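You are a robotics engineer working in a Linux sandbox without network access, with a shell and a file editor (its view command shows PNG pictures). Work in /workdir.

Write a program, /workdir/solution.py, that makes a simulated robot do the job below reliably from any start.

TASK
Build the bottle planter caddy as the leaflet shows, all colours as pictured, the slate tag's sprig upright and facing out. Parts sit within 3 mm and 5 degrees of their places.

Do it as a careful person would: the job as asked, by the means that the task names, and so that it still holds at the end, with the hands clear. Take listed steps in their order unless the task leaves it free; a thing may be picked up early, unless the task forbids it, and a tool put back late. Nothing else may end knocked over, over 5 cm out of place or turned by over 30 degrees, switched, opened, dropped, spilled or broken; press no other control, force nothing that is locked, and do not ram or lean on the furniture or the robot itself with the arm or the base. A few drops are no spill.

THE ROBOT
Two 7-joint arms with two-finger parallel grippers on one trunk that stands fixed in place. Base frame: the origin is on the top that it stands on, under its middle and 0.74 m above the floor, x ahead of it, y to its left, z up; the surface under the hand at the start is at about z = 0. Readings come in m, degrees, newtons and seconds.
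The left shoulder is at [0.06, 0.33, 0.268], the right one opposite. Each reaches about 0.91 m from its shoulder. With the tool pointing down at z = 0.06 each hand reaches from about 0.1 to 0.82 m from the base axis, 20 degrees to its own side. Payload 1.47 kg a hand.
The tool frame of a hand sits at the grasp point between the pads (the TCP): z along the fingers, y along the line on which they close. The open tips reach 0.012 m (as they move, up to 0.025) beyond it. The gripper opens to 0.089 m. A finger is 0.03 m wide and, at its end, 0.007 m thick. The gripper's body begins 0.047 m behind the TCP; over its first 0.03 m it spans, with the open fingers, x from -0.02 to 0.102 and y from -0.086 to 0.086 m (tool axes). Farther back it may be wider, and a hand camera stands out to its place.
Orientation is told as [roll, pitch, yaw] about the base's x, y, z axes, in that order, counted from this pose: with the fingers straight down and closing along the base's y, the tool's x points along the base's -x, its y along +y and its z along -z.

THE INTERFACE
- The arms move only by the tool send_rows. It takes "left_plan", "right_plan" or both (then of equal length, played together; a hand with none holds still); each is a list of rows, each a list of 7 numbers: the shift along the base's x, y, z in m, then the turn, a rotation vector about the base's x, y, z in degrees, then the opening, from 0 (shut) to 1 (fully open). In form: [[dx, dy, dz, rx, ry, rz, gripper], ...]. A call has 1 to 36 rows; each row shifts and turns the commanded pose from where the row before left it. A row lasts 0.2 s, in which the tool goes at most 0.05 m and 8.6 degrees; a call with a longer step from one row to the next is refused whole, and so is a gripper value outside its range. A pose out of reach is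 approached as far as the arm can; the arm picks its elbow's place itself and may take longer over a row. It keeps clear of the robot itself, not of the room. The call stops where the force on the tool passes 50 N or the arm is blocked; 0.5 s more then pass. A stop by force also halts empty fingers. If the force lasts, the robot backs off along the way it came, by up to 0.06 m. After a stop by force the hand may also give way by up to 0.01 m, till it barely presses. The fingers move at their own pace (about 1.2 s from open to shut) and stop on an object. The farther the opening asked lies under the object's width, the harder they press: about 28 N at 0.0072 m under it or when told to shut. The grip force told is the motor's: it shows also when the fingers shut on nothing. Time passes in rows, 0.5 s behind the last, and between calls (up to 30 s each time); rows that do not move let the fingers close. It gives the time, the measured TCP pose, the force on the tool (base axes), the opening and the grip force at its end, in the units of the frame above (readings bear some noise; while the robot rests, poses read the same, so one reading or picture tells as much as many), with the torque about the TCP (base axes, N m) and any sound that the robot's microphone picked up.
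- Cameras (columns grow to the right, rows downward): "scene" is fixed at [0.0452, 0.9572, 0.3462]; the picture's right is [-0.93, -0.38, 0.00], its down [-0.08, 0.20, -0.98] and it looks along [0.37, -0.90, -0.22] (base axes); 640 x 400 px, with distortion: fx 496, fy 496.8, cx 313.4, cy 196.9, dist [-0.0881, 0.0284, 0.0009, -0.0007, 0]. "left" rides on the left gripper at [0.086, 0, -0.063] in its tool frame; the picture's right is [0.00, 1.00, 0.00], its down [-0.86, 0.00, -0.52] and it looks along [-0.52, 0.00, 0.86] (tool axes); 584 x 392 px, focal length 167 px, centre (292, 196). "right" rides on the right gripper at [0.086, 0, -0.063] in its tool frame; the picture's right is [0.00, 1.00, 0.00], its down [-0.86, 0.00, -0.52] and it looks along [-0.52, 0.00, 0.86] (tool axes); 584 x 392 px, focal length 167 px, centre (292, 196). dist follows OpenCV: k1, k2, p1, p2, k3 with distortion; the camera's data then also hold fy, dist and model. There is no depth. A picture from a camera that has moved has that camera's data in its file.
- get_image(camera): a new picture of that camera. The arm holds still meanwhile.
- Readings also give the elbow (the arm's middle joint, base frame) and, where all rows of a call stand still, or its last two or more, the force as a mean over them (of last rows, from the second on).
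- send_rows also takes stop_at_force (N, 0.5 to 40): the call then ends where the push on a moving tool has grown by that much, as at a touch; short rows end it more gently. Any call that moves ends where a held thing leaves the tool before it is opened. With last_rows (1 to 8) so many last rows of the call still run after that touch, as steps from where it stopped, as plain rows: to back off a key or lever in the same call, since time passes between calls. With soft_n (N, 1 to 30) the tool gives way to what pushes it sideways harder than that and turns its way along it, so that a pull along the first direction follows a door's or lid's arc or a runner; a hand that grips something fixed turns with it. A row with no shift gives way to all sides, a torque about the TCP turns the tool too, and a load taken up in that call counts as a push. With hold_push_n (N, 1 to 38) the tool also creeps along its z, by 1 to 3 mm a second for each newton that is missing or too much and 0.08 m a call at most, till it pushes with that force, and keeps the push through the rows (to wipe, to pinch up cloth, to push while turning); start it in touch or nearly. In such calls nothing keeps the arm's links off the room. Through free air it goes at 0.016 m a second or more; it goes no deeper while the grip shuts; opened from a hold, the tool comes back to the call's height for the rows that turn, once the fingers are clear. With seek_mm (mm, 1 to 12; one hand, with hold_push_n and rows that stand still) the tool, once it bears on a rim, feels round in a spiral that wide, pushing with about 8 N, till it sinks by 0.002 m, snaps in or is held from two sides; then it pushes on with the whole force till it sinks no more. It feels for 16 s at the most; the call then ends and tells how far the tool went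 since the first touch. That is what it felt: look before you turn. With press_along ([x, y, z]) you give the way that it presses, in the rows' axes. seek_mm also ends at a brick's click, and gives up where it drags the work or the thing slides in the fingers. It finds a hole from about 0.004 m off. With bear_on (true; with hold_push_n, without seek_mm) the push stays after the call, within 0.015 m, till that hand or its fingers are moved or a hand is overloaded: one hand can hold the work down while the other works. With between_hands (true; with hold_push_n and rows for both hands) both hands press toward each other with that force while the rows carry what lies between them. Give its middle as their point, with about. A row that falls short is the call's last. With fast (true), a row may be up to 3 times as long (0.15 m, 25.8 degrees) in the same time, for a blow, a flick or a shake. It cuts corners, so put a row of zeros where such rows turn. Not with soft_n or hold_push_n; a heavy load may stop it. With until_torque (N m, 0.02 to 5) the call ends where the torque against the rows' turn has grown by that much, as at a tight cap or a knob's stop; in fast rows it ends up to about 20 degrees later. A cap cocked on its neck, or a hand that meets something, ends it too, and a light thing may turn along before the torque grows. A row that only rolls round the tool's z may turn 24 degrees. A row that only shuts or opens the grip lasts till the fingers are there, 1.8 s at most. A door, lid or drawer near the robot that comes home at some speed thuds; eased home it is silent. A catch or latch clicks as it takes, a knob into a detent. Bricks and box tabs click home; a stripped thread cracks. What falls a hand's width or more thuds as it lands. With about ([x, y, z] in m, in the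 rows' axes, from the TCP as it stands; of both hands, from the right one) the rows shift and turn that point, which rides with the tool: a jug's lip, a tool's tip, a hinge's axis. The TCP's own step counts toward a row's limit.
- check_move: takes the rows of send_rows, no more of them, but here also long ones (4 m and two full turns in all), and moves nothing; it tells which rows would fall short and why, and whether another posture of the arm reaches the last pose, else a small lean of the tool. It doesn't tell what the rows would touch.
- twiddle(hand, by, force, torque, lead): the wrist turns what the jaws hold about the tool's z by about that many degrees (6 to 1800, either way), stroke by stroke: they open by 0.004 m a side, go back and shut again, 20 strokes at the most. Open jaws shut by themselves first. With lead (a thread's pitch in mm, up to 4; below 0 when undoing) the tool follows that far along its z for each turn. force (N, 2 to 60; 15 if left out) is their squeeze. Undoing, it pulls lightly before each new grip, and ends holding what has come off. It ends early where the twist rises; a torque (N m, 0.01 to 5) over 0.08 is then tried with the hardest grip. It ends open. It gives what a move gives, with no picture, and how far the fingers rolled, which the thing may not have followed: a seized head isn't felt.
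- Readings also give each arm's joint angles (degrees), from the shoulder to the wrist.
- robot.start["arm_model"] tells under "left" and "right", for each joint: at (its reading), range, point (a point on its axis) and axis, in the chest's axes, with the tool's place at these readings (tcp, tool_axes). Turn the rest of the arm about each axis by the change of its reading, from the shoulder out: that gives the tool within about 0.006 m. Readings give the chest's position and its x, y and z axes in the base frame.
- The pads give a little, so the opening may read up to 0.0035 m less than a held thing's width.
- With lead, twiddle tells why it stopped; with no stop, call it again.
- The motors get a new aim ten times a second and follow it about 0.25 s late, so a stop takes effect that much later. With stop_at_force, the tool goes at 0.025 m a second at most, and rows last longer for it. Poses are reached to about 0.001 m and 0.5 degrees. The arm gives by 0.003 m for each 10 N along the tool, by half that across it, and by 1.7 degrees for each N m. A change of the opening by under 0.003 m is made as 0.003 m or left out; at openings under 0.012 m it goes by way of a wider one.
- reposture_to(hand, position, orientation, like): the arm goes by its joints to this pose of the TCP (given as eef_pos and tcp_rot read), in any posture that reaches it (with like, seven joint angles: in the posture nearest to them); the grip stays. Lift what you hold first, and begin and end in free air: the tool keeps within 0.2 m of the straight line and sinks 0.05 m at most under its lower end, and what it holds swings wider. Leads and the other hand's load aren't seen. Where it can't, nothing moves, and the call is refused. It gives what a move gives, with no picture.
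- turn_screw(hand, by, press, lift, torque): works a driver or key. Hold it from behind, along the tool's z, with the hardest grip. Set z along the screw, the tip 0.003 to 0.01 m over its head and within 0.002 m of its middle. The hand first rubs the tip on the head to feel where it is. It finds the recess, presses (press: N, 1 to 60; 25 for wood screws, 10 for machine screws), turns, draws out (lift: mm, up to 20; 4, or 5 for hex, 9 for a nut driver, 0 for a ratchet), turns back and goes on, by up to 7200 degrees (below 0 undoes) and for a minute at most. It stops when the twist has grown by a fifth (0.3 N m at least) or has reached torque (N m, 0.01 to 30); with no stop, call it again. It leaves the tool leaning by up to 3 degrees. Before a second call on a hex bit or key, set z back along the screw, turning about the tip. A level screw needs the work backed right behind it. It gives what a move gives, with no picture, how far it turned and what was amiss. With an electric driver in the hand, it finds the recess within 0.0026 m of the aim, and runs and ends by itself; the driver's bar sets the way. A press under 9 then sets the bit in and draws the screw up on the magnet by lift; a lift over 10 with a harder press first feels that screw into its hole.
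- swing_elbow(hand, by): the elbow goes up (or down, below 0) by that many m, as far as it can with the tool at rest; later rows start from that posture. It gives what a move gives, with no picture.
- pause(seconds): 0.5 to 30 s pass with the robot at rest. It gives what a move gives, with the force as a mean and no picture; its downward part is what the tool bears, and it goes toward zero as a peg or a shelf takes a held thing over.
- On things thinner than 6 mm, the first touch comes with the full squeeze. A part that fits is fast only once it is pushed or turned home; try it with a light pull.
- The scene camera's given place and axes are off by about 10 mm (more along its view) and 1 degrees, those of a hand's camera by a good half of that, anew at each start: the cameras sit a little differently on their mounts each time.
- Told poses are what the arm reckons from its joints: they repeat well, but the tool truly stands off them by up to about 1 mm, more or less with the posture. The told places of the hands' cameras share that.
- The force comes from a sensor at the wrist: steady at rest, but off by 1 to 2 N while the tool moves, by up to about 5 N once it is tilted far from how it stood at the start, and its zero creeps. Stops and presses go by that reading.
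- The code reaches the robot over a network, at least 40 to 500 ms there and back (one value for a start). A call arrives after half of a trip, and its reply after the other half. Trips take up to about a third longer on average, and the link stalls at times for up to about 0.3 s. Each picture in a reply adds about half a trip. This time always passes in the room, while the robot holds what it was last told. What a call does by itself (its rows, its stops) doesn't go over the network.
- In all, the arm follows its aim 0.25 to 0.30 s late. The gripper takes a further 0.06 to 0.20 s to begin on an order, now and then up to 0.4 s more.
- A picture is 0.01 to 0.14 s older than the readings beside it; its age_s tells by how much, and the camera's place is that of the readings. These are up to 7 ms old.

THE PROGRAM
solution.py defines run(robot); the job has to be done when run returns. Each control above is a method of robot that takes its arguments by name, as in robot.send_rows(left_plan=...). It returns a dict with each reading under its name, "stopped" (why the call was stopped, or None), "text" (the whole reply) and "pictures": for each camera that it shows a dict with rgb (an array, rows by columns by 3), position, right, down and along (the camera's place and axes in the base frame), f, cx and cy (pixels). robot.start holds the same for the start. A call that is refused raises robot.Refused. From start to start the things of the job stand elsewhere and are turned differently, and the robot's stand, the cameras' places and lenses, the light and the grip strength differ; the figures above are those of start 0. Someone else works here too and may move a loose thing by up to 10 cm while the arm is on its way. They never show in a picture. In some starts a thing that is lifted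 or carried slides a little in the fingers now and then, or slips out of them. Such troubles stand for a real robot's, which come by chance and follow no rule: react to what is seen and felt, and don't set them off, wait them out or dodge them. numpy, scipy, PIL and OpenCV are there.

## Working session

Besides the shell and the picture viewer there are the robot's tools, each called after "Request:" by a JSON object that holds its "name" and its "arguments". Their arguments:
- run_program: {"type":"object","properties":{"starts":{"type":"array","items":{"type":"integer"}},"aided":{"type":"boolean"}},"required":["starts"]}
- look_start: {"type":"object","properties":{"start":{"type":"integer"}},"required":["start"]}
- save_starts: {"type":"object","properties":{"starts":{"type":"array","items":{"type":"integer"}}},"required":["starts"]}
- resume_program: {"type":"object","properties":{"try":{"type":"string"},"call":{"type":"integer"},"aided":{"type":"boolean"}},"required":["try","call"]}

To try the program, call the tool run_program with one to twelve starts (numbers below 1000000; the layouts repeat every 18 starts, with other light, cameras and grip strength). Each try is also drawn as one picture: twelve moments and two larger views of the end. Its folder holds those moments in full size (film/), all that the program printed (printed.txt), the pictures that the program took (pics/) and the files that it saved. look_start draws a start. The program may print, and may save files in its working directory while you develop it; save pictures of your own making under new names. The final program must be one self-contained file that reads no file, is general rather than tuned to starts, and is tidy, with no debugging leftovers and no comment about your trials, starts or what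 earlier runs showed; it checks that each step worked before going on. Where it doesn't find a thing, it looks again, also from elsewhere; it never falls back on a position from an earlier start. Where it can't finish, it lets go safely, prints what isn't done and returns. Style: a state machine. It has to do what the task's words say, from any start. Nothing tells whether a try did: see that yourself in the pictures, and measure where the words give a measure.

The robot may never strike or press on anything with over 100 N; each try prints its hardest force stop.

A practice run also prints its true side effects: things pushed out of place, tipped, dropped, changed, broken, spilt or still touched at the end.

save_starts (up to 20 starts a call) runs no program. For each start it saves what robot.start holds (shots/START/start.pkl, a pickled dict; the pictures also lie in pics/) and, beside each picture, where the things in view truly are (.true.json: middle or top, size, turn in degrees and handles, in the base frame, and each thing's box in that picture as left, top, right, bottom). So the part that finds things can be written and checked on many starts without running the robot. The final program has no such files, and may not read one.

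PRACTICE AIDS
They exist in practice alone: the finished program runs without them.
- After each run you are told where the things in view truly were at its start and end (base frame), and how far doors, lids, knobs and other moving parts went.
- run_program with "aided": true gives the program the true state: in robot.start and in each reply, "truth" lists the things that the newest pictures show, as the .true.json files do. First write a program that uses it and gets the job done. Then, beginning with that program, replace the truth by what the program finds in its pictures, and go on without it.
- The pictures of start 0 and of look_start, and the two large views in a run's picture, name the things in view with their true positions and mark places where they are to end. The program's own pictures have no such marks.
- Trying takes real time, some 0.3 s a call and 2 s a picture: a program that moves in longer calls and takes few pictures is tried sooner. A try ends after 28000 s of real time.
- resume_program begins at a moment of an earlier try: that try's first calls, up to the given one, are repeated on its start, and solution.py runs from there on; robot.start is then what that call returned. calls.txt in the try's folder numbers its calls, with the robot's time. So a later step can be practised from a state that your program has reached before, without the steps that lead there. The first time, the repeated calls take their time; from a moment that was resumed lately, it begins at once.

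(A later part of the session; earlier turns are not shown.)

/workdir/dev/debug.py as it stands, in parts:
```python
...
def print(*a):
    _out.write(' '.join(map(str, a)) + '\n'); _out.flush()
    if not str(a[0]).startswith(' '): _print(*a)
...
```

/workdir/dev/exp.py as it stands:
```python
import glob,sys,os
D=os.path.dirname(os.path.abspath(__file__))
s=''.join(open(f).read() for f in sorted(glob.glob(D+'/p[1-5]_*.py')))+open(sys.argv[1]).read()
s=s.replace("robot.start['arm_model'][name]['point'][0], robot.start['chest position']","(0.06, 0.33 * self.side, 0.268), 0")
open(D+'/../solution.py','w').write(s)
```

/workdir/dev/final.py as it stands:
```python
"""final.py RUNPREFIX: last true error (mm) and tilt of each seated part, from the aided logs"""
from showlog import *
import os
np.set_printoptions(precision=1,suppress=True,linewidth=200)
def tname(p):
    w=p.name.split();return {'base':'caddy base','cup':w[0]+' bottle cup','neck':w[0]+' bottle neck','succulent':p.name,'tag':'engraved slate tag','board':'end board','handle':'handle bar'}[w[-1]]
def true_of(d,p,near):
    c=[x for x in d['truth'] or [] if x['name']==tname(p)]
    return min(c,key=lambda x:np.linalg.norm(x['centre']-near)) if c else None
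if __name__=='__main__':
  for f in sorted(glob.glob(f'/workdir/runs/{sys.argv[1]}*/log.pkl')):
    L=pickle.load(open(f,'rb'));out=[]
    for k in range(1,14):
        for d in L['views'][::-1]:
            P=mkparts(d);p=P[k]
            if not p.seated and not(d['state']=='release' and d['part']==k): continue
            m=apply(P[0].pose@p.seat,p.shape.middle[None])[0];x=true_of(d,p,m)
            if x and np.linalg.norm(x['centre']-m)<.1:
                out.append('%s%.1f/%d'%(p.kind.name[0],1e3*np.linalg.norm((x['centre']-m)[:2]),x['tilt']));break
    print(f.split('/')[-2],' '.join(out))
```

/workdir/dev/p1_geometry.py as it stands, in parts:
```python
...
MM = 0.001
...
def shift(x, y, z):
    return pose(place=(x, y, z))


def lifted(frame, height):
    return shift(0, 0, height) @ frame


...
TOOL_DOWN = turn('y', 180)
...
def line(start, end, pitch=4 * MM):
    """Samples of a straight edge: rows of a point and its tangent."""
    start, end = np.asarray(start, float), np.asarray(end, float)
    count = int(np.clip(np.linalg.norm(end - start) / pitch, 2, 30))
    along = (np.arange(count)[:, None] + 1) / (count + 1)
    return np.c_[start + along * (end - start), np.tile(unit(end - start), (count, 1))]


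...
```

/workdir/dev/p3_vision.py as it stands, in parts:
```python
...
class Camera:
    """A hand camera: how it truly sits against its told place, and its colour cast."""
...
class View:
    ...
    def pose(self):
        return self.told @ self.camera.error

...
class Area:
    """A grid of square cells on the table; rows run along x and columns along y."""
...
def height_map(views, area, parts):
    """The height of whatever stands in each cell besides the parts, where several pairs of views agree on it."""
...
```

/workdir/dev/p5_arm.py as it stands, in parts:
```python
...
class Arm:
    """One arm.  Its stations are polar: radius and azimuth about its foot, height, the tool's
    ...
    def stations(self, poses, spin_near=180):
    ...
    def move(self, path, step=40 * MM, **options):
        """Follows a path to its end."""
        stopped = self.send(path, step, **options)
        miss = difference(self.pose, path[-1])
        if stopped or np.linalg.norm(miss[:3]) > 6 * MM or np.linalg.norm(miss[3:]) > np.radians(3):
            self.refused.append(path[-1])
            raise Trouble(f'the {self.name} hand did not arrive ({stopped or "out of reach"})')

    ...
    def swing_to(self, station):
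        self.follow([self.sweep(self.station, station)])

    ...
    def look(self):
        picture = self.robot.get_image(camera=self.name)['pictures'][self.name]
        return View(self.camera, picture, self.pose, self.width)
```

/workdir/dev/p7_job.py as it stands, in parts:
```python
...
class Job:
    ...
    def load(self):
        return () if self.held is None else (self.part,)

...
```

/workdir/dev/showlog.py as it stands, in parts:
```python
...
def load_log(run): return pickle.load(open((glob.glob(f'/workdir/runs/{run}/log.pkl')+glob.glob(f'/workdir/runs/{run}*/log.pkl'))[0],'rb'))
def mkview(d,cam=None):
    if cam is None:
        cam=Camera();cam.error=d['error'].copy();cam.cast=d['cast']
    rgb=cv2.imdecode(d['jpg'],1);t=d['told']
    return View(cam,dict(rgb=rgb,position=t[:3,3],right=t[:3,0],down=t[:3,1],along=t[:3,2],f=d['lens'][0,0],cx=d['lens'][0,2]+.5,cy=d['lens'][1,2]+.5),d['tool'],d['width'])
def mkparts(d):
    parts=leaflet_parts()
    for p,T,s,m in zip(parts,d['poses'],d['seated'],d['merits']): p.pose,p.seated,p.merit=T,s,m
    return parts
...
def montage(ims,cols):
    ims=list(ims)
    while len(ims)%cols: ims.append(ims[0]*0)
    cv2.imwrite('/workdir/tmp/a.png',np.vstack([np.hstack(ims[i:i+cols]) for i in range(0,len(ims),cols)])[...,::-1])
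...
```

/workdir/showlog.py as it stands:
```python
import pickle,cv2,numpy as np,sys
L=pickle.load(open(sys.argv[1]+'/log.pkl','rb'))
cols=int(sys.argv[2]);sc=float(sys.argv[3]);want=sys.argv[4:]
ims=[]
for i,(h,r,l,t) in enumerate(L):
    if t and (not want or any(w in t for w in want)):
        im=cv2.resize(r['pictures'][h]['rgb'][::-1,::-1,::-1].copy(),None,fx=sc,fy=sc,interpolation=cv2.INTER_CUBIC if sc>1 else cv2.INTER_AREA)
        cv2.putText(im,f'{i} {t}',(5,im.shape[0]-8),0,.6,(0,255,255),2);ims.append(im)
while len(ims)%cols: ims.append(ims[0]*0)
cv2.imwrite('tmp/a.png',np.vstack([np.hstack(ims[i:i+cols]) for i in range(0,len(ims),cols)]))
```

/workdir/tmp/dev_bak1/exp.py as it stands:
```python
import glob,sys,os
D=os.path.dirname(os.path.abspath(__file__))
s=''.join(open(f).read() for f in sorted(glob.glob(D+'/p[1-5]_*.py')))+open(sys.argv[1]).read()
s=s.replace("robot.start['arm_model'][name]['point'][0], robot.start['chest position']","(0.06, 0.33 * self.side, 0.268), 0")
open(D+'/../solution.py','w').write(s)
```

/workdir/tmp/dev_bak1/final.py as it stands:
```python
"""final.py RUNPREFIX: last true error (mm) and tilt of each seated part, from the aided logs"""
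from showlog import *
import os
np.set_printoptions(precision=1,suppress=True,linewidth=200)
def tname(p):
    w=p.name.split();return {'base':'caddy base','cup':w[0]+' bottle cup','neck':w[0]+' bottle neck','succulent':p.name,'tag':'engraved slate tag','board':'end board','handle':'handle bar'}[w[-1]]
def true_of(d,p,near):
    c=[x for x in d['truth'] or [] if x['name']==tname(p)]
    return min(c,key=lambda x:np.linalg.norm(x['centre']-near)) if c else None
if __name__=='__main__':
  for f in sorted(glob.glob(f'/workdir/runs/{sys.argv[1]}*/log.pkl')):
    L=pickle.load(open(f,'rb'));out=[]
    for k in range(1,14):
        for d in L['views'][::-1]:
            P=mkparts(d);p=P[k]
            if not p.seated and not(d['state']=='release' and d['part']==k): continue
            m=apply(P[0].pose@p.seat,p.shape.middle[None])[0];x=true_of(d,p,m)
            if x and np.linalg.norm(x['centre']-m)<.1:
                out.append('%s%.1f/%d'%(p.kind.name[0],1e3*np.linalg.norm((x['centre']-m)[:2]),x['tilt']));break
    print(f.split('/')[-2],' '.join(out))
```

Request:
{"name": "run_program", "arguments": {"starts": [6,12,13,16,7], "aided": true}}

```text
start 6: the program ran to its end; ended at 834 s after 592 calls; force stops 0; side effects: none; picture: runs/016_start6/film.png
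truly, at the start (base frame, m): caddy base middle [0.221, 0.543, 0.017], turned -12.0 degrees; green bottle cup middle [0.315, 0.702, 0.035], turned 94.0 degrees; green bottle neck middle [0.358, 0.91, 0.04], turned -139.0 degrees; green succulent middle [0.11, 0.166, 0.031], turned -91.0 degrees; amber bottle cup middle [0.465, 0.729, 0.035], turned -97.0 degrees; amber bottle neck middle [0.154, 0.836, 0.04], turned 179.0 degrees; purple succulent middle [0.243, 0.379, 0.031], turned -136.0 degrees; blue bottle cup middle [0.116, 0.681, 0.035], turned 29.0 degrees; blue bottle neck middle [0.454, 0.9, 0.04], turned -131.0 degrees; yellow succulent middle [0.342, 0.328, 0.031], turned -70.0 degrees; end board middle [0.365, 0.2, 0.115], turned 0.0 degrees; end board middle [0.435, 0.2, 0.115], turned 0.0 degrees; handle bar middle [0.428, 0.515, 0.019], turned -81.0 degrees; engraved slate tag middle [0.295, 0.2, 0.037], turned -90.0 degrees; green lantern pane middle [0.392, 0.092, 0.071], turned -90.0 degrees; blue lantern pane middle [0.342, 0.092, 0.071], turned -90.0 degrees
truly, at the end (base frame, m): caddy base middle [0.229, 0.583, 0.017], turned 8.0 degrees; amber bottle cup middle [0.228, 0.591, 0.049], turned -49.0 degrees; amber bottle neck middle [0.227, 0.59, 0.071], turned 156.0 degrees; purple succulent middle [0.228, 0.591, 0.111], turned -108.0 degrees; blue bottle cup middle [0.297, 0.601, 0.049], turned -3.0 degrees; blue bottle neck middle [0.297, 0.601, 0.071], turned -142.0 degrees; yellow succulent middle [0.297, 0.601, 0.111], turned -23.0 degrees; end board middle [0.35, 0.6, 0.117], turned 8.0 degrees; end board middle [0.108, 0.566, 0.117], turned 8.0 degrees; handle bar middle [0.229, 0.583, 0.207], turned 8.0 degrees; engraved slate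 tag middle [0.234, 0.544, 0.039], turned 8.0 degrees; bottle neck rack middle [0.28, 0.793, 0.017], turned -92.0 degrees
The caddy is built.
sim 833.9 MB 565 cpu 77 real 1280 views 138

start 12: the program ran to its end; ended at 1353 s after 932 calls; force stops 0; side effects: none; picture: runs/016_start12/film.png
truly, at the start (base frame, m): caddy base middle [0.311, 0.029, 0.017], turned -85.0 degrees; green bottle cup middle [0.633, 0.294, 0.035], turned -64.0 degrees; green bottle neck middle [0.194, 0.123, 0.04], turned -23.0 degrees; green succulent middle [0.62, -0.31, 0.031], turned -92.0 degrees; amber bottle cup middle [0.536, 0.288, 0.035], turned 150.0 degrees; amber bottle neck middle [0.432, 0.399, 0.04], turned -112.0 degrees; purple succulent middle [0.138, -0.143, 0.031], turned 145.0 degrees; blue bottle cup middle [0.106, 0.162, 0.035], turned -4.0 degrees; blue bottle neck middle [0.201, 0.353, 0.04], turned -77.0 degrees; yellow succulent middle [0.348, -0.166, 0.031], turned 88.0 degrees; end board middle [0.365, -0.3, 0.115], turned 0.0 degrees; end board middle [0.435, -0.3, 0.115], turned 0.0 degrees; handle bar middle [0.415, 0.041, 0.018], turned -94.0 degrees; engraved slate tag middle [0.295, -0.3, 0.037], turned -90.0 degrees; red lantern pane middle [0.442, -0.408, 0.071], turned -90.0 degrees; green lantern pane middle [0.392, -0.408, 0.071], turned -90.0 degrees
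truly, at the end (base frame, m): caddy base middle [0.28, 0.1, 0.017], turned -85.0 degrees; green bottle cup middle [0.282, 0.17, 0.049], turned -97.0 degrees; green bottle neck middle [0.282, 0.17, 0.072], turned 2.0 degrees; green succulent middle [0.282, 0.17, 0.111], turned -27.0 degrees; amber bottle cup middle [0.288, 0.101, 0.049], turned 115.0 degrees; amber bottle neck middle [0.288, 0.101, 0.072], turned -166.0 degrees; purple succulent middle [0.288, 0.101, 0.111], turned 140.0 degrees; blue bottle cup middle [0.294, 0.031, 0.049], turned 21.0 degrees; blue bottle neck middle [0.294, 0.03, 0.072], turned -145.0 degrees; yellow succulent middle [0.293, 0.03, 0.111], turned 125.0 degrees; end board middle [0.291, -0.022, 0.117], turned 95.0 degrees; end board middle [0.27, 0.221, 0.117], turned 95.0 degrees; handle bar middle [0.28, 0.1, 0.207], turned -85.0 degrees; engraved slate tag middle [0.241, 0.097, 0.039], turned -85.0 degrees; grooved post middle [0.393, -0.82, 0.075], turned -90.0 degrees; lantern base middle [0.335, -0.67, 0.081], turned -90.0 degrees
truly, parts that move: door lever turns from 0 (shut) to 40 (open) degrees: -0 at the start, -0 to -0 on the way, -0 at the end
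base: the fingers met something on their way down
base: it is not where it was
green cup: it does not go in
green cup: it does not go in
green cup: it does not go in
slate tag: the fingers met something on their way down
handle: it does not seem to sit in its place
The caddy is built.
sim 1353.0 MB 574 cpu 92 real 1880 views 216

start 13: the program ran to its end; ended at 907 s after 520 calls; force stops 0; side effects: none; picture: runs/016_start13/film.png
truly, at the start (base frame, m): caddy base middle [0.297, 0.207, 0.017], turned -93.0 degrees; green bottle cup middle [0.567, 0.582, 0.035], turned -33.0 degrees; green bottle neck middle [0.452, 0.44, 0.04], turned 63.0 degrees; green succulent middle [0.185, -0.166, 0.031], turned 42.0 degrees; amber bottle cup middle [0.347, 0.596, 0.035], turned -84.0 degrees; amber bottle neck middle [0.364, 0.425, 0.04], turned -139.0 degrees; purple succulent middle [0.181, 0.166, 0.031], turned -165.0 degrees; blue bottle neck middle [0.228, 0.524, 0.04], turned 170.0 degrees; yellow succulent middle [0.144, 0.09, 0.031], turned -92.0 degrees; end board middle [0.381, -0.083, 0.115], turned 4.0 degrees; end board middle [0.451, -0.079, 0.115], turned 4.0 degrees; handle bar middle [0.442, 0.131, 0.018], turned -68.0 degrees; engraved slate tag middle [0.311, -0.088, 0.037], turned -86.0 degrees; planter leaflet middle [0.631, 0.17, 0.133], turned -90.0 degrees; end board rack middle [0.381, -0.083, 0.015], turned -86.0 degrees; red lantern pane middle [0.442, -0.208, 0.071], turned -90.0 degrees
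truly, at the end (base frame, m): caddy base middle [0.297, 0.207, 0.017], turned -93.0 degrees; green bottle cup middle [0.308, 0.276, 0.049], turned -76.0 degrees; green bottle neck middle [0.309, 0.275, 0.072], turned 30.0 degrees; green succulent middle [0.308, 0.275, 0.111], turned 110.0 degrees; amber bottle cup middle [0.306, 0.206, 0.049], turned -97.0 degrees; amber bottle neck middle [0.306, 0.206, 0.071], turned 177.0 degrees; purple succulent middle [0.306, 0.206, 0.111], turned -149.0 degrees; blue bottle cup middle [0.302, 0.136, 0.049], turned -147.0 degrees; blue bottle neck middle [0.302, 0.136, 0.071], turned 77.0 degrees; yellow succulent middle [0.302, 0.136, 0.111], turned -64.0 degrees; end board middle [0.303, 0.328, 0.117], turned 88.0 degrees; end board middle [0.291, 0.084, 0.117], turned 87.0 degrees; handle bar middle [0.297, 0.206, 0.207], turned -93.0 degrees; engraved slate tag middle [0.258, 0.208, 0.039], turned -93.0 degrees; grooved post middle [0.392, -0.62, 0.075], turned -90.0 degrees
truly, parts that move: door lever turns from 0 (shut) to 40 (open) degrees: -0 at the start, -0 to -0 on the way, -0 at the end
The caddy is built.
sim 906.5 MB 576 cpu 69 real 1247 views 122

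start 16: the program ran to its end; ended at 852 s after 648 calls; force stops 0; side effects: none; picture: runs/016_start16/film.png
truly, at the start (base frame, m): caddy base middle [0.201, 0.487, 0.017], turned -21.0 degrees; green bottle cup middle [0.063, 0.643, 0.035], turned -172.0 degrees; green bottle neck middle [0.549, 0.792, 0.04], turned 113.0 degrees; green succulent middle [0.401, 0.299, 0.031], turned -119.0 degrees; amber bottle cup middle [0.444, 0.715, 0.035], turned -89.0 degrees; amber bottle neck middle [0.275, 0.836, 0.04], turned -178.0 degrees; purple succulent middle [0.225, 0.299, 0.031], turned 24.0 degrees; blue bottle cup middle [0.212, 0.672, 0.035], turned 19.0 degrees; blue bottle neck middle [0.399, 0.899, 0.04], turned -158.0 degrees; yellow succulent middle [0.161, 0.144, 0.031], turned -32.0 degrees; end board middle [0.365, 0.2, 0.115], turned 0.0 degrees; end board middle [0.435, 0.2, 0.115], turned 0.0 degrees; handle bar middle [0.408, 0.511, 0.019], turned 89.0 degrees; engraved slate tag middle [0.295, 0.2, 0.037], turned -90.0 degrees; red lantern pane middle [0.442, 0.092, 0.071], turned -90.0 degrees; green lantern pane middle [0.392, 0.092, 0.071], turned -90.0 degrees
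truly, at the end (base frame, m): caddy base middle [0.215, 0.453, 0.017], turned -21.0 degrees; blue bottle cup middle [0.284, 0.435, 0.049], turned -22.0 degrees; blue bottle neck middle [0.284, 0.434, 0.072], turned 171.0 degrees; yellow succulent middle [0.284, 0.434, 0.111], turned 47.0 degrees; end board middle [0.365, 0.2, 0.115], turned 0.0 degrees; end board middle [0.435, 0.2, 0.115], turned 0.0 degrees; handle bar middle [0.408, 0.511, 0.019], turned 89.0 degrees; engraved slate tag middle [0.295, 0.2, 0.037], turned -90.0 degrees
purple succulent: it does not seem to sit in its place
slate tag: the fingers met something on their way down
slate tag: no one grip serves to fetch it and set it down
slate tag: the fingers met something on their way down
slate tag: no one grip serves to fetch it and set it down
slate tag: the fingers met something on their way down
slate tag: no one grip serves to fetch it and set it down
slate tag: the fingers met something on their way down
slate tag: no one grip serves to fetch it and set it down
Not done: slate tag, left end board, right end board, handle.
sim 852.4 MB 571 cpu 103 real 1310 views 110

start 7: the program ran to its end; ended at 841 s after 579 calls; force stops 0; side effects: none; picture: runs/016_start7/film.png
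truly, at the start (base frame, m): caddy base middle [0.31, 0.21, 0.017], turned -90.0 degrees; green bottle cup middle [0.172, 0.197, 0.035], turned 32.0 degrees; green bottle neck middle [0.25, 0.632, 0.04], turned 147.0 degrees; green succulent middle [0.442, 0.001, 0.031], turned -60.0 degrees; amber bottle cup middle [0.366, 0.405, 0.035], turned -75.0 degrees; amber bottle neck middle [0.527, 0.509, 0.04], turned -159.0 degrees; purple succulent middle [0.537, -0.119, 0.031], turned -153.0 degrees; blue bottle cup middle [0.265, 0.443, 0.035], turned -160.0 degrees; blue bottle neck middle [0.181, 0.384, 0.04], turned -4.0 degrees; yellow succulent middle [0.343, 0.005, 0.031], turned 41.0 degrees; end board middle [0.365, -0.1, 0.115], turned 0.0 degrees; end board middle [0.435, -0.1, 0.115], turned 0.0 degrees; handle bar middle [0.445, 0.2, 0.019], turned -87.0 degrees; engraved slate tag middle [0.295, -0.1, 0.037], turned -90.0 degrees; red lantern pane middle [0.442, -0.208, 0.071], turned -90.0 degrees; green lantern pane middle [0.392, -0.208, 0.071], turned -90.0 degrees
truly, at the end (base frame, m): caddy base middle [0.31, 0.21, 0.017], turned -90.0 degrees; green bottle neck middle [0.318, 0.28, 0.071], turned 77.0 degrees; green succulent middle [0.318, 0.28, 0.111], turned -31.0 degrees; amber bottle cup middle [0.318, 0.21, 0.049], turned -95.0 degrees; amber bottle neck middle [0.318, 0.209, 0.071], turned 152.0 degrees; purple succulent middle [0.318, 0.21, 0.111], turned -142.0 degrees; blue bottle cup middle [0.318, 0.14, 0.049], turned 130.0 degrees; blue bottle neck middle [0.319, 0.14, 0.071], turned -73.0 degrees; yellow succulent middle [0.318, 0.141, 0.111], turned 52.0 degrees; end board middle [0.31, 0.332, 0.117], turned 90.0 degrees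; end board middle [0.31, 0.088, 0.117], turned -90.0 degrees; handle bar middle [0.31, 0.209, 0.207], turned -90.0 degrees; engraved slate tag middle [0.271, 0.21, 0.039], turned -90.0 degrees; grooved post middle [0.392, -0.62, 0.075], turned -90.0 degrees
truly, parts that move: door lever turns from 0 (shut) to 40 (open) degrees: -0 at the start, -0 to -0 on the way, -0 at the end
green cup: it does not seem to sit in its place
The caddy is built.
sim 840.8 MB 553 cpu 71 real 1262 views 135
```

```bash
cd /workdir/dev; python3 final.py 016; cat > sl.sh <<'E'
#!/bin/bash
# sl.sh RUN 'start regex' N : compact log excerpt
awk -v pat="$2" '$0 ~ pat {f=1} f' /workdir/runs/$1/log.txt | head -${3:-40} | sed -E 's/ r\[[^]]*\]//; s/ +/ /g; s/\[ /[/g; s/stopped in row [0-9]+ \((left|right) hand\): //; s/ real[0-9]+//' | if [ -z "$4" ]; then sed -E 's/ j\[[^]]*\]//'; else cat; fi | cut -c1-${W:-170}
E
chmod +x sl.sh; ./sl.sh 016_start12 '\\[plan\\] base' 75
```

```text
016_start12 c0.8/0 c0.2/0 c0.5/0 n0.8/0 n0.2/0 n1.3/0 s0.8/1 s0.1/2 s1.5/1 t0.1/0 e1.0/0 e1.2/0
016_start13 c0.7/0 c2.1/0 c1.7/0 n2.1/1 n2.1/0 n1.6/1 s1.4/2 s2.1/1 s1.6/1 t1.3/0 e1.1/0 e1.4/0
016_start16 c0.1/0 c1.3/0 c1.3/0 n0.0/0 n1.3/1 n2.2/1 s1.0/1 s1.1/1 s2.2/1
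016_start6 c0.0/0 c0.3/0 c0.6/0 n1.1/0 n1.6/1 n0.6/0 s1.1/0 s0.4/1 s0.7/0 t1.1/0 e0.9/0 e0.6/0
016_start7 c0.2/0 c0.3/0 c0.5/0 n0.2/0 n1.1/1 n0.5/1 s0.3/0 s0.4/1 s1.1/3 t0.3/0 e0.1/0 e0.7/0
 [plan] base t213
 #121 check every row is in reac
 #122 check every row is in reac
 option left 0.2 open 0.039 [[425.0, -52.0, 44.0, 237.0, -0.0, 0.0], [386.0, -53.0, 44.0, 239.0, -0.0, 0.0]]
 [approach] base t213
 #123 t221 l n12 d[11.2 -34.1 0. ] g89 -> p[322.6 -4.6 140.7] w88.9 F[0.2 0.1 0. ] 
 #124 t222 l n1 d[-0.3 -0.3 -28.7] g89 -> p[321.7 -5.1 111.8] w88.9 F[0.1 0. 0.2] 
 #125 view 39
 seen base 0.59 0.6 [-0.2 0. 0. ]
 [grip] base t222
 #126 t224 l n3 d[0.4 0.1 -10. ] g39 -> p[321.9 -5.4 101.7] w39.4 F[0.2 0.2 0.1] 
 #127 t227 l n15 d[0.2 0.4 -57.9] g39 F5 -> p[322. -4.9 58.3] w39.4 F[0.1 0.9 1.1] touch; the commanded pose now lies on the row's line, as fa
base: the fingers met something on their way down
 [recover] base t227
 #128 t230 l n9 d[0. 0. 80.3] g39 -> p[321.8 -5.4 138. ] w39.4 F[0.2 0.1 -0.1] 
 [choose] base t230
 [plan] base t230
 #129 check every row is in reac
 #130 check every row is in reac
 option left 0.4 open 0.039 [[425.0, -52.0, 44.0, 57.0, -0.0, 0.0], [386.0, -53.0, 44.0, 59.0, -0.0, 0.0]]
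 [approach] base t230
 #131 t236 l n26 d[0.3 0.4 0. ] g89 -> p[322.1 -5. 137.9] w88.5 F[0. 0.2 0.1] 
 #132 t237 l n1 d[0. 0. -25.8] g89 -> p[322.3 -4.9 112.4] w88.5 F[0.5 -0.3 0.3] 
 #133 view 40
 seen base 0.01 0.6 [-1.2 0.6 0.1]
base: it is not where it was
 [recover] base t237
 #134 t238 l n2 d[0. 0. 14.9] g89 -> p[321.9 -5. 127.6] w88.5 F[0.2 0. -0.2] 
 [choose] base t238
 [search] base t238
 #135 t240 l n3 d[0. -0. 102.4] g89 -> p[321.8 -4.8 229.5] w88.5 F[0.4 -0.1 0.1] 
 #136 t241 l n1 d[-11. 33.9 0.5] g89 -> p[311.4 29.4 229.7] w88.5 F[0.3 0.1 0. ] 
 #137 view 41
 #138 t246 l n18 d[-0.6 -0.3 0.3] g89 -> p[311.8 29.2 230.2] w88.5 F[0.1 0.1 0. ] 
 #139 reposture_to l -> p[311.7 29. 230.5] 
 #140 view 42
 #141 t252 l n18 d[-0.9 0.1 0. ] g89 -> p[311.2 29.6 229.7] w88.5 F[0.2 0.3 0.1] 
 #142 reposture_to l -> p[310.8 29.4 229.9] 
 #143 view 43
 [choose] base t253
 [plan] green cup t253
 #144 check every row is in reac
 #145 check every row is in reac
 option left 1.3 open 0.07 [[573.0, -4.0, 63.0, 314.0, -0.0, -0.0], [353.0, -51.0, 64.0, 317.0, -0.0, 0.0]]
 [approach] green cup t253
 #146 t259 l n12 d[321.4 264.9 -0. ] g89 -> p[632.7 294.7 230.1] w88.5 F[0.2 0.3 -0.1] 
 #147 t260 l n3 d[-0.5 -0.4 -118. ] g89 -> p[632.4 294. 113. ] w88.5 F[0.4 -0.1 0.3] 
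 #148 view 44
 seen green cup 0.29 0.25 [1. -0.3 0.4]
 [grip] green cup t260
 #149 t262 l n3 d[0.9 0.3 -10. ] g70 -> p[633.4 293.8 101.3] w69.4 F[0.3 -0.1 -0.2] 
 #150 t264 l n10 d[-0.1 0.4 -37.9] g70 F5 -> p[632.8 294.7 63.9] w69.4 F[0.3 0. 0.2] 
 #151 t265 l n1 d[0.3 -0.3 -0.3] g70 F5 -> p[632.6 295.1 63.6] w69.4 F[0.2 0. 0.3] 
 #152 t266 l n1 d[0.4 -0.6 -0.1] g70 F5 -> p[633.3 294.1 63.6] w69.4 F[0.1 0. -0.2] 
 #153 t267 l n1 d[-0. 0.1 -0.1] g70 F5 -> p[633.2 294.3 63.3] w69.4 F[-0.1 -0.1 -0.2] 
 #154 t269 l n1 d[0. 0. 0.] g42 -> p[633.3 294.2 63.4] w53.0 F[0.2 0. 0. ] 
 #155 view 45
 #156 t272 l n11 d[0. 0. 100.6] g42 -> p[632.8 294.1 163.1] w53.0 F[0.4 -0.1 -1.1] 
 [carry] green cup t272
 #157 check every row is in reac
 #158 t274 l n2 d[0. 0. 40.7] g42 -> p[633.7 294. 204.2] w53.0 F[-0.1 0.1 -1.3] 
 #159 t277 l n16 d[-353.2 -239.7 -0.4] g42 -> p[280.2 54.3 204. ] w53.0 F[0.2 0. -1.1] 
 #160 t279 l n2 d[0.3 -0. -40.2] g42 -> p[280.6 53.7 163.7] w53.0 F[0.4 0.4 -1. ] 
 #161 view 46
 held green cup [77 74 51 26 31 34 37 46 77] 0 [0. -0.1 -0.3 0. -0.2 0. ]
 [seat] green cup t279
 #162 t283 l n19 d[-0.1 0.3 -73.9] g42 F4 -> p[280.4 54.3 97.5] w53.0 F[0. 0.1 0.8] touch; the commanded pose now lies on the row's line, as fa
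 #163 t285 l n3 d[0. 0. 6.] g42 -> p[280.4 53.9 103.1] w53.0 F[0.6 0. -1.4] 
 #164 view 47
 held green cup [83 83 40 41 44 45 46 61 82] 0 [-0.2 0.4 -0.4 -0.1 -0.2 -0. ]
 #165 t286 l n1 d[-0.1 0.2 -0. ] g42 F5 -> p[280.8 54. 104.1] w53.0 F[0.2 0.1 -1.1] 
 #166 t287 l n1 d[-0.4 0.2 -0.6] g42 F5 -> p[280.7 54.1 103.6] w53.0 F[0.3 -0.1 -0.7] 
 #167 t288 l n1 d[-0.4 0.2 -0.3] g42 F5 -> p[280.4 54.3 102.6] w53.0 F[0. 0.2 -0.8] 
 #168 t289 l n1 d[-0.1 -0.1 0.3] g42 F5 -> p[280.5 54.4 103.6] w53.0 F[0.2 0.1 -1. ] 
 #169 t291 l n36 d[-0.2 -0.1 -35.9] g42 F3 -> p[280.2 54.6 97.7] w53.0 F[0.3 0. 0.6] touch; the commanded pose now lies on the row's line, as far
```

```bash
cd /workdir/dev; W=250 ./sl.sh 016_start16 '\\[plan\\] slate' 34 j; grep -h "^  check" ../runs/016_*/log.txt | awk '{c=$NF; s=$(NF-1); if (s<0.58 && $0 !~ /succ/ || c<0.25 || $0 ~ / 3 \[/) print}'
```

```text
 [plan] slate tag t654
 #445 t657 l n5 d[0. 0. 186.3] g89 -> p[285.2 434.2 380. ] w88.5 F[0.6 0.2 0.3] j[-11 -36 -4 122 -8 101 143] 
 #446 t660 l n11 d[-200.1 184.6 -0. ] g89 -> p[85. 619. 379.3] w88.5 F[0.5 0.2 0.4] j[-1 -62 -38 119 -36 112 47] 
 #447 reposture_to l -> p[84.6 619.2 379.1] j[-29 -46 -32 121 -22 99 28] 
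 #448 reposture_to l -> p[84.7 619.4 379.2] j[-52 -38 -20 122 -12 93 15] 
 #449 reposture_to l -> p[84.5 619.4 378.8] j[-71 -35 -8 123 -5 92 6] 
 #450 t666 l n4 d[11.9 128.9 1.2] g89 -> p[96.7 749. 380.2] w88.5 F[0.4 0.2 0.4] j[-69 -10 -13 103 -2 87 2] 
 #451 t667 r n4 d[-11.1 130. 0. ] g89 -> p[84.3 -618. 378.4] w88.9 F[0.1 -0.2 -0.3] j[-70 -36 -9 123 -5 92 6] 
 #452 check every row is in reac
 #453 check right hand would fal(row 11: the arm would meet the other arm; short by 0.04 m and 7.0 degrees; no clear posture reaches the last pose from here)
 #454 check every row is in reac
 #455 check right hand would fal(row 11: the arm would meet the other arm; short by 0.04 m and 7.0 degrees; no clear posture reaches the last pose from here)
 #456 check every row is in reac
 #457 check right hand would fal(row 11: the arm would meet the other arm; short by 0.04 m and 7.0 degrees; no clear posture reaches the last pose from here)
 #458 check every row is in reac
 #459 check right hand would fal(row 11: the arm would meet the other arm; short by 0.04 m and 7.0 degrees; no clear posture reaches the last pose from here)
 #460 check every row is in reac
 #461 check right hand would fal(row 11: the arm would meet the other arm; short by 0.04 m and 7.0 degrees; no clear posture reaches the last pose from here)
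 #462 t670 r n1 d[-0. 0. 1.6] g89 -> p[84.3 -618.7 380.8] w88.9 F[0.1 -0.2 -0.2] j[-70 -35 -9 123 -5 92 6] 
 #463 t671 r n1 d[0.8 -0.3 -0.8] g89 -> p[86. -618.4 379.4] w88.9 F[0.1 -0.1 -0.2] j[-70 -35 -9 123 -5 92 6] 
 #464 t673 r n4 d[10.4 -130.1 0.6] g89 -> p[95.9 -748.6 379.7] w88.9 F[0.4 -0.2 -0.4] j[-68 -10 -14 103 -2 87 2] 
 #465 t674 l n4 d[-11.5 -130.2 0. ] g89 -> p[85.1 617.3 380.5] w88.5 F[1. 0.6 0.5] j[-71 -36 -8 123 -5 92 6] 
 #466 check every row is in reac
 #467 check every row is in reac
 option left 10.6 open 0.076 [[262.0, -30.0, 66.0, 29.0, 0.0, 0.0], [160.0, 30.0, 67.0, 39.0, 0.0, 0.0]]
 [approach] slate tag t674
 #468 t682 l n36 d[216.1 -392.5 0. ] g89 -> p[300.6 225. 381. ] w88.5 F[0.9 0.4 0.5] j[15 -40 5 126 2 94 -146] 
 #469 t683 l n2 d[-13.5 -24.1 0. ] g89 -> p[286.7 201. 380.8] w88.5 F[1. 0.5 0.4] j[20 -41 5 126 3 94 -155] 
 #470 t685 l n7 d[0.9 -0.3 -268.7] g89 -> p[287.1 201.5 112. ] w88.5 F[0.9 0.4 0.6] j[22 -32 8 166 6 46 -155] 
 #471 view 106
 seen slate tag 0.53 0.47 [-0. -0.6 -1.1]
 [grip] slate tag t685
 #472 t686 l n3 d[0.5 -1.5 -10. ] g76 -> p[288.6 199.6 102. ] w75.7 F[0.7 0.2 0.5] j[22 -30 9 167 6 42 -154] 
 #473 t688 l n10 d[-1. 0.4 -37.3] g76 F5 -> p[287.5 199.8 90.9] w75.7 F[0.8 0.5 0.4] j[22 -28 9 168 6 40 -154] touch; the commanded pose now lies on the row's line, as far
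  check green neck 1 [0.9 0.3] 0.86 0.24
  check handle 3 [0.9 0.4] 0.69 0.64
  check green cup 1 [1.  0.5] 0.74 0.15
  check purple succulent 1 [0.7 0.6] 0.58 0.18
  check purple succulent 3 [0.4 2.4] 0.53 0.5
  check green cup 1 [1.  0.2] 0.79 0.17
  check green cup 1 [0.6 0.4] 0.73 0.05
  check green cup 3 [1.1 0.1] 0.72 0.19
```

```bash
cd /workdir/dev; cat > t15.py <<'E'
from final import *
for run in sys.argv[1:]:
    L=load_log(run);G=np.float32(L['gaps']);T={}
    for d in L['views']:
        for x in d['truth'] or []:
            if 'pane' in x['name'] or 'rack' in x['name']: T[x['name']]=x
    if run==sys.argv[1]:
        for x in T.values(): print(x['name'],np.array(x['centre'])*1e3,np.array(x['size'])*1e3,x.get('turn'),x.get('tilt'))
    p=min([x for x in T.values() if 'pane' in x['name']],key=lambda x:x['centre'][0]);c=np.array(p['centre']);print(run,p['name'],c*1e3)
    H=np.max((G<=0)*np.arange(G.shape[2]),axis=2)*6
    i,j=np.int32(np.rint((c[:2]-(-.15,-.75))/.006))
    print('x',np.int32((-.15+.006*np.arange(i-4,i+5))*1e3))
    for b in range(j+9,j+2,-1): print('y%+d'%((b-j)*6),H[i-4:i+5,b])
E
python3 t15.py 016_start16 016_start6 016_start12 016_start7; for r in 6 12 13 7; do grep -A12 "\[plan\] slate" ../runs/016_start$r/log.txt | grep "option"; done;  W=200 ./sl.sh 016_start12 '\\[approach\\] slate' 22
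```

```text
amber lantern pane [293.  91.  71.] [ 83.   4. 118.] None 4
blue lantern pane [342.  92.  71.] [ 83.   4. 118.] None 2
green lantern pane [392.  92.  71.] [ 83.   4. 118.] None 2
bottle neck rack [418. 807.  17.] [ 60. 224.  34.] None 0
red lantern pane [442.  92.  71.] [ 83.   4. 118.] None 2
end board rack [365. 200.  15.] [ 80. 200.  30.] None 0
post rack [ 365. -320.   15.] [ 56. 216.  30.] None 0
pane rack [365.  92.  15.] [108. 196.  30.] None 0
016_start16 amber lantern pane [293.  91.  71.]
x [270 276 282 288 294 300 306 312 318]
y+54 [30 30 30 30 30 30 30 36 36]
y+48 [24  0 30 30 36 30 30 30  0]
y+42 [24  0 30 36 36 30  0  0  0]
y+36 [30  0 30 60 36 78 84  0  0]
y+30 [30  0 24 66 60 78 84  0  0]
y+24 [30  0 30 24 72 78  0  0  0]
y+18 [  0   0  24  24  72 120   0  36   0]
016_start6 amber lantern pane [292.  92.  71.]
x [270 276 282 288 294 300 306 312 318]
y+54 [30 30 24 30 36 30 30 30 30]
y+48 [24 24 30 30 36 30 30  0  0]
y+42 [ 24  24  30  36 120  90   0   0   0]
y+36 [ 24  30  30  36 120  90  84   0   0]
y+30 [ 24  30  66 120 120  84  84   0   0]
y+24 [ 24  24  66 120 120  84   0   0   0]
y+18 [ 24  24  24 114 120  84   0   0   0]
016_start12 amber lantern pane [ 293. -408.   71.]
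x [270 276 282 288 294 300 306 312 318]
y+54 [24  0  0 36 30 30 30 30 30]
y+48 [ 0  0  0 60  0  0 24  0  0]
y+42 [24  0 66 72 84  0  0  0  0]
y+36 [30  0 84 84 84  0  0  0  0]
y+30 [24  0 84 84 72  0  0  0  0]
y+24 [ 0  0 84 90 36  0  0  0  0]
y+18 [24  0  0 84 30  0  0  0  0]
016_start7 amber lantern pane [ 292. -208.   71.]
x [270 276 282 288 294 300 306 312 318]
y+54 [24 24  0  0  0  0 24 30 24]
y+48 [  0   0   0 114  30  24  24   0   0]
y+42 [  0   0  24 120 120  30  24   0   0]
y+36 [  0   0  66 120 120 120   0   0   0]
y+30 [  0   0  66 120 120 120   0   0   0]
y+24 [  0   0 114 120 120  84   0   0   0]
y+18 [  0   0 114 108 120   0   0   0   0]
  option left 6.9 open 0.067 [[258.0, -30.0, 65.0, 30.0, 8.0, -13.0], [269.0, 49.0, 67.0, 49.0, 11.0, -10.0]]
  option left 7.3 open 0.076 [[483.0, -60.0, 68.0, 64.0, 0.0, -0.0], [224.0, -33.0, 69.0, 30.0, -0.0, 0.0]]
  option right 10.0 open 0.067 [[322.0, 46.0, 63.0, 314.0, -11.0, -10.0], [576.0, 70.0, 68.0, 291.0, -14.0, -5.0]]
 [approach] slate tag t1045
 #749 t1054 r n36 d[209.5 300.1 -0. ] g89 -> p[295.1 -319.4 380.6] w88.9 F[0.2 -0.2 0.3] 
 #750 t1055 r n2 d[-4.8 19.5 0. ] g89 -> p[289.9 -300.3 379.8] w88.9 F[0.2 0.2 0.1] 
 #751 t1057 r n7 d[-0.2 0.8 -266.6] g89 -> p[289.4 -298.5 113.7] w88.9 F[0.2 0.1 0.6] 
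 #752 reposture_to r -> p[289.7 -298.7 113.7] 
 #753 view 184
 seen slate tag 0.5 0.51 [0.7 0.1 -0.7]
 [grip] slate tag t1058
 #754 t1060 r n3 d[0.7 -0.8 -10. ] g67 -> p[289.8 -299. 103.9] w66.7 F[0.3 0.1 0.3] 
 #755 t1062 r n10 d[0.6 -0.5 -38.6] g67 F5 -> p[291.4 -300. 85.8] w66.7 F[0.3 0. 0.5] touch; the commanded pose now lies on the row's line, as fa
slate tag: the fingers met something on their way down
 [recover] slate tag t1062
 #756 t1064 r n6 d[0. 0. 50.2] g67 -> p[290. -299.8 137.4] w66.7 F[0. 0.1 0. ] 
 [choose] slate tag t1064
 [plan] slate tag t1064
 #757 t1066 r n7 d[-0. 0. 242.6] g89 -> p[289.7 -299.4 380.5] w88.9 F[0.2 0. 0.3] 
 #758 t1074 r n36 d[-180.6 -313.4 -0.5] g89 -> p[109.7 -613. 379.3] w88.9 F[0.3 0.2 0.1] 
 #759 t1076 r n2 d[-23.9 -6.2 -0. ] g89 -> p[85.4 -619.3 379.3] w88.9 F[0.2 0.1 0.2] 
 #760 t1077 r n4 d[11.1 -129.2 0.7] g89 -> p[96.3 -749. 380.8] w88.9 F[0. 0.4 0.7] 
 #761 reposture_to r -> p[96.1 -749. 380.3] 
 #762 t1080 l n4 d[-11.4 -131. 0. ] g89 -> p[84.2 617.9 378.8] w88.9 F[0.6 0. -0.2] 
 #763 check left hand would fall(row 11: the arm would meet the other arm; short by 0.092 m and 0.0 degrees; no clear posture reaches the last pose from here; it does with the tool turned by [-14.0, 0
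```

```bash
cd /workdir/dev; cat > x3.py <<'E'
import pickle
def run(robot):
    arms=[Arm(robot,'left'),Arm(robot,'right')];out=[]
    tag=[x for x in robot.start['truth'] if 'slate' in x['name']]
    c=np.array(tag[0]['centre']) if tag else np.array([.295,-.3,0])
    arms.sort(key=lambda a:np.linalg.norm(c-a.shoulder));a,b=arms
    for x in arms: x.move([lifted(x.pose,max(.35-x.pose[2,3],MM))])
    b.swing_to((.29,85*b.side,.38,180,0,0))
    r,az=a.stations(shift(*c)[None]@TOOL_DOWN)[0,:2]
    for z,spins in ((.32,(30,90,150,210,270,330)),(.26,(330,270,210,150,90,30))):
        for s in spins:
            a.swing_to((max(r,.24),az,z,s,0,0));v=a.look()
            out.append(dict(hand=a.name,jpg=cv2.imencode('.png',v.rgb)[1],told=v.told,lens=v.lens,tool=v.tool,width=v.width))
    pickle.dump(out,open('extra.pkl','wb'))
E
python3 exp.py x3.py; for r in 13; do awk '/\[plan\] slate/{f=1} f' ../runs/016_start$r/log.txt | grep -m1 "option"; done
```

```text
  option left 7.3 open 0.076 [[483.0, -60.0, 68.0, 64.0, 0.0, -0.0], [224.0, -33.0, 69.0, 30.0, -0.0, 0.0]]
```

Request:
{"name": "run_program", "arguments": {"starts": [12,13,16], "aided": true}}

```text
start 12: the program ran to its end; ended at 61 s after 36 calls; force stops 0; side effects: none; picture: runs/017_start12/film.png
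truly, at the start (base frame, m): caddy base middle [0.311, 0.029, 0.017], turned -85.0 degrees; green bottle cup middle [0.633, 0.294, 0.035], turned -64.0 degrees; green bottle neck middle [0.194, 0.123, 0.04], turned -23.0 degrees; green succulent middle [0.62, -0.31, 0.031], turned -92.0 degrees; amber bottle cup middle [0.536, 0.288, 0.035], turned 150.0 degrees; amber bottle neck middle [0.432, 0.399, 0.04], turned -112.0 degrees; purple succulent middle [0.138, -0.143, 0.031], turned 145.0 degrees; blue bottle cup middle [0.106, 0.162, 0.035], turned -4.0 degrees; blue bottle neck middle [0.201, 0.353, 0.04], turned -77.0 degrees; yellow succulent middle [0.348, -0.166, 0.031], turned 88.0 degrees; end board middle [0.365, -0.3, 0.115], turned 0.0 degrees; end board middle [0.435, -0.3, 0.115], turned 0.0 degrees; handle bar middle [0.415, 0.041, 0.018], turned -94.0 degrees; engraved slate tag middle [0.295, -0.3, 0.037], turned -90.0 degrees; red lantern pane middle [0.442, -0.408, 0.071], turned -90.0 degrees; green lantern pane middle [0.392, -0.408, 0.071], turned -90.0 degrees
truly, at the end (base frame, m): caddy base middle [0.311, 0.029, 0.017], turned -85.0 degrees; green bottle cup middle [0.633, 0.294, 0.035], turned -64.0 degrees; green bottle neck middle [0.194, 0.123, 0.04], turned -23.0 degrees; green succulent middle [0.62, -0.31, 0.031], turned -92.0 degrees; amber bottle cup middle [0.536, 0.288, 0.035], turned 150.0 degrees; amber bottle neck middle [0.432, 0.399, 0.04], turned -112.0 degrees; purple succulent middle [0.138, -0.143, 0.031], turned 145.0 degrees; blue bottle cup middle [0.106, 0.162, 0.035], turned -4.0 degrees; blue bottle neck middle [0.201, 0.353, 0.04], turned -77.0 degrees; yellow succulent middle [0.348, -0.166, 0.031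], turned 88.0 degrees; end board middle [0.365, -0.3, 0.115], turned 0.0 degrees; end board middle [0.435, -0.3, 0.115], turned 0.0 degrees; handle bar middle [0.415, 0.041, 0.018], turned -94.0 degrees; engraved slate tag middle [0.295, -0.3, 0.037], turned -90.0 degrees; amber lantern pane middle [0.292, -0.408, 0.071], turned -90.0 degrees; blue lantern pane middle [0.342, -0.408, 0.071], turned -90.0 degrees

start 13: the program ran to its end; ended at 55 s after 32 calls; force stops 0; side effects: none; picture: runs/017_start13/film.png
truly, at the start (base frame, m): caddy base middle [0.297, 0.207, 0.017], turned -93.0 degrees; green bottle cup middle [0.567, 0.582, 0.035], turned -33.0 degrees; green bottle neck middle [0.452, 0.44, 0.04], turned 63.0 degrees; green succulent middle [0.185, -0.166, 0.031], turned 42.0 degrees; amber bottle cup middle [0.347, 0.596, 0.035], turned -84.0 degrees; amber bottle neck middle [0.364, 0.425, 0.04], turned -139.0 degrees; purple succulent middle [0.181, 0.166, 0.031], turned -165.0 degrees; blue bottle neck middle [0.228, 0.524, 0.04], turned 170.0 degrees; yellow succulent middle [0.144, 0.09, 0.031], turned -92.0 degrees; end board middle [0.381, -0.083, 0.115], turned 4.0 degrees; end board middle [0.451, -0.079, 0.115], turned 4.0 degrees; handle bar middle [0.442, 0.131, 0.018], turned -68.0 degrees; engraved slate tag middle [0.311, -0.088, 0.037], turned -86.0 degrees; planter leaflet middle [0.631, 0.17, 0.133], turned -90.0 degrees; end board rack middle [0.381, -0.083, 0.015], turned -86.0 degrees; red lantern pane middle [0.442, -0.208, 0.071], turned -90.0 degrees
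truly, at the end (base frame, m): caddy base middle [0.297, 0.207, 0.017], turned -93.0 degrees; green bottle cup middle [0.567, 0.582, 0.035], turned -33.0 degrees; green bottle neck middle [0.452, 0.44, 0.04], turned 63.0 degrees; green succulent middle [0.185, -0.166, 0.031], turned 42.0 degrees; amber bottle cup middle [0.347, 0.596, 0.035], turned -84.0 degrees; amber bottle neck middle [0.364, 0.425, 0.04], turned -139.0 degrees; purple succulent middle [0.181, 0.166, 0.031], turned -165.0 degrees; blue bottle cup middle [0.115, 0.431, 0.035], turned -4.0 degrees; blue bottle neck middle [0.228, 0.524, 0.04], turned 170.0 degrees; yellow succulent middle [0.144, 0.09, 0.031], turned -92.0 degrees; end board middle [0.381, -0.083, 0.115], turned 4.0 degrees; end board middle [0.451, -0.079, 0.115], turned 4.0 degrees; handle bar middle [0.442, 0.131, 0.018], turned -68.0 degrees; engraved slate tag middle [0.311, -0.088, 0.037], turned -86.0 degrees; amber lantern pane middle [0.292, -0.208, 0.071], turned -90.0 degrees; blue lantern pane middle [0.342, -0.208, 0.071], turned -90.0 degrees

start 16: the program ran to its end; ended at 59 s after 38 calls; force stops 0; side effects: none; picture: runs/017_start16/film.png
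truly, at the start (base frame, m): caddy base middle [0.201, 0.487, 0.017], turned -21.0 degrees; green bottle cup middle [0.063, 0.643, 0.035], turned -172.0 degrees; green bottle neck middle [0.549, 0.792, 0.04], turned 113.0 degrees; green succulent middle [0.401, 0.299, 0.031], turned -119.0 degrees; amber bottle cup middle [0.444, 0.715, 0.035], turned -89.0 degrees; amber bottle neck middle [0.275, 0.836, 0.04], turned -178.0 degrees; purple succulent middle [0.225, 0.299, 0.031], turned 24.0 degrees; blue bottle cup middle [0.212, 0.672, 0.035], turned 19.0 degrees; blue bottle neck middle [0.399, 0.899, 0.04], turned -158.0 degrees; yellow succulent middle [0.161, 0.144, 0.031], turned -32.0 degrees; end board middle [0.365, 0.2, 0.115], turned 0.0 degrees; end board middle [0.435, 0.2, 0.115], turned 0.0 degrees; handle bar middle [0.408, 0.511, 0.019], turned 89.0 degrees; engraved slate tag middle [0.295, 0.2, 0.037], turned -90.0 degrees; red lantern pane middle [0.442, 0.092, 0.071], turned -90.0 degrees; green lantern pane middle [0.392, 0.092, 0.071], turned -90.0 degrees
truly, at the end (base frame, m): caddy base middle [0.201, 0.487, 0.017], turned -21.0 degrees; green bottle cup middle [0.063, 0.643, 0.035], turned -172.0 degrees; green bottle neck middle [0.549, 0.792, 0.04], turned 113.0 degrees; green succulent middle [0.401, 0.299, 0.031], turned -119.0 degrees; amber bottle cup middle [0.444, 0.715, 0.035], turned -89.0 degrees; amber bottle neck middle [0.275, 0.836, 0.04], turned -178.0 degrees; purple succulent middle [0.225, 0.299, 0.031], turned 24.0 degrees; blue bottle cup middle [0.212, 0.672, 0.035], turned 19.0 degrees; blue bottle neck middle [0.399, 0.899, 0.04], turned -158.0 degrees; yellow succulent middle [0.161, 0.144, 0.031],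 turned -32.0 degrees; end board middle [0.365, 0.2, 0.115], turned 0.0 degrees; end board middle [0.435, 0.2, 0.115], turned 0.0 degrees; handle bar middle [0.408, 0.511, 0.019], turned 89.0 degrees; engraved slate tag middle [0.295, 0.2, 0.037], turned -90.0 degrees; amber lantern pane middle [0.292, 0.092, 0.071], turned -90.0 degrees; blue lantern pane middle [0.342, 0.092, 0.071], turned -90.0 degrees
```

```bash
cd /workdir/dev; cat > t16.py <<'E'
from final import *
import time
ims=[]
for n in (12,13,16):
    L=load_log(f'016_start{n}');S=[d for d in L['views'] if d['state']=='survey'];d0=[d for d in L['views'] if d['state']=='lay_base'][0];d1=[d for d in L['views'] if d['state']=='approach'][0]
    cams={}
    for d in L['views']:
        if d['state'] not in('survey','lay_base') and d['hand'] not in cams: c=cams[d['hand']]=Camera();c.error=d['error'];c.cast=d['cast']
    V=[mkview(d,cams[d['hand']]) for d in S];X=[mkview(d,cams[d['hand']]) for d in pickle.load(open(f'../runs/017_start{n}/extra.pkl','rb'))]
    P=mkparts(d0);T={x['name']:x for d in L['views'] for x in d['truth'] or []};c=np.array(T['amber lantern pane']['centre'])
    area=Area(c[:2]-(.12,.12),c[:2]+(.2,.24),6*MM);row=[]
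    for vs in (V,V+X[:6],V+X[6:],V+X[6:11][::1][:5],X[6:]):
        t0=time.time();H=height_map(vs,area,P)
        im=cv2.applyColorMap(np.uint8(np.clip(H/.16,0,1)*255),cv2.COLORMAP_JET)[...,::-1];im=cv2.resize(im,None,fx=5,fy=5,interpolation=0)
        for x in T.values():
            if 'pane' in x['name'] and 'rack' not in x['name']:
                p=(np.array(x['centre'][:2])-area.low)/.006*5+2.5;cv2.line(im,(int(p[1]-35),int(p[0])),(int(p[1]+35),int(p[0])),(255,255,255),1)
        row.append(im)
    ims+=row
montage(ims,5)
E
python3 t16.py
```

```text
Traceback (most recent call last):
  File "/workdir/dev/t16.py", line 9, in <module>
    V=[mkview(d,cams[d['hand']]) for d in S];X=[mkview(d,cams[d['hand']]) for d in pickle.load(open(f'../runs/017_start{n}/extra.pkl','rb'))]
                ~~~~^^^^^^^^^^^
KeyError: 'right'
```

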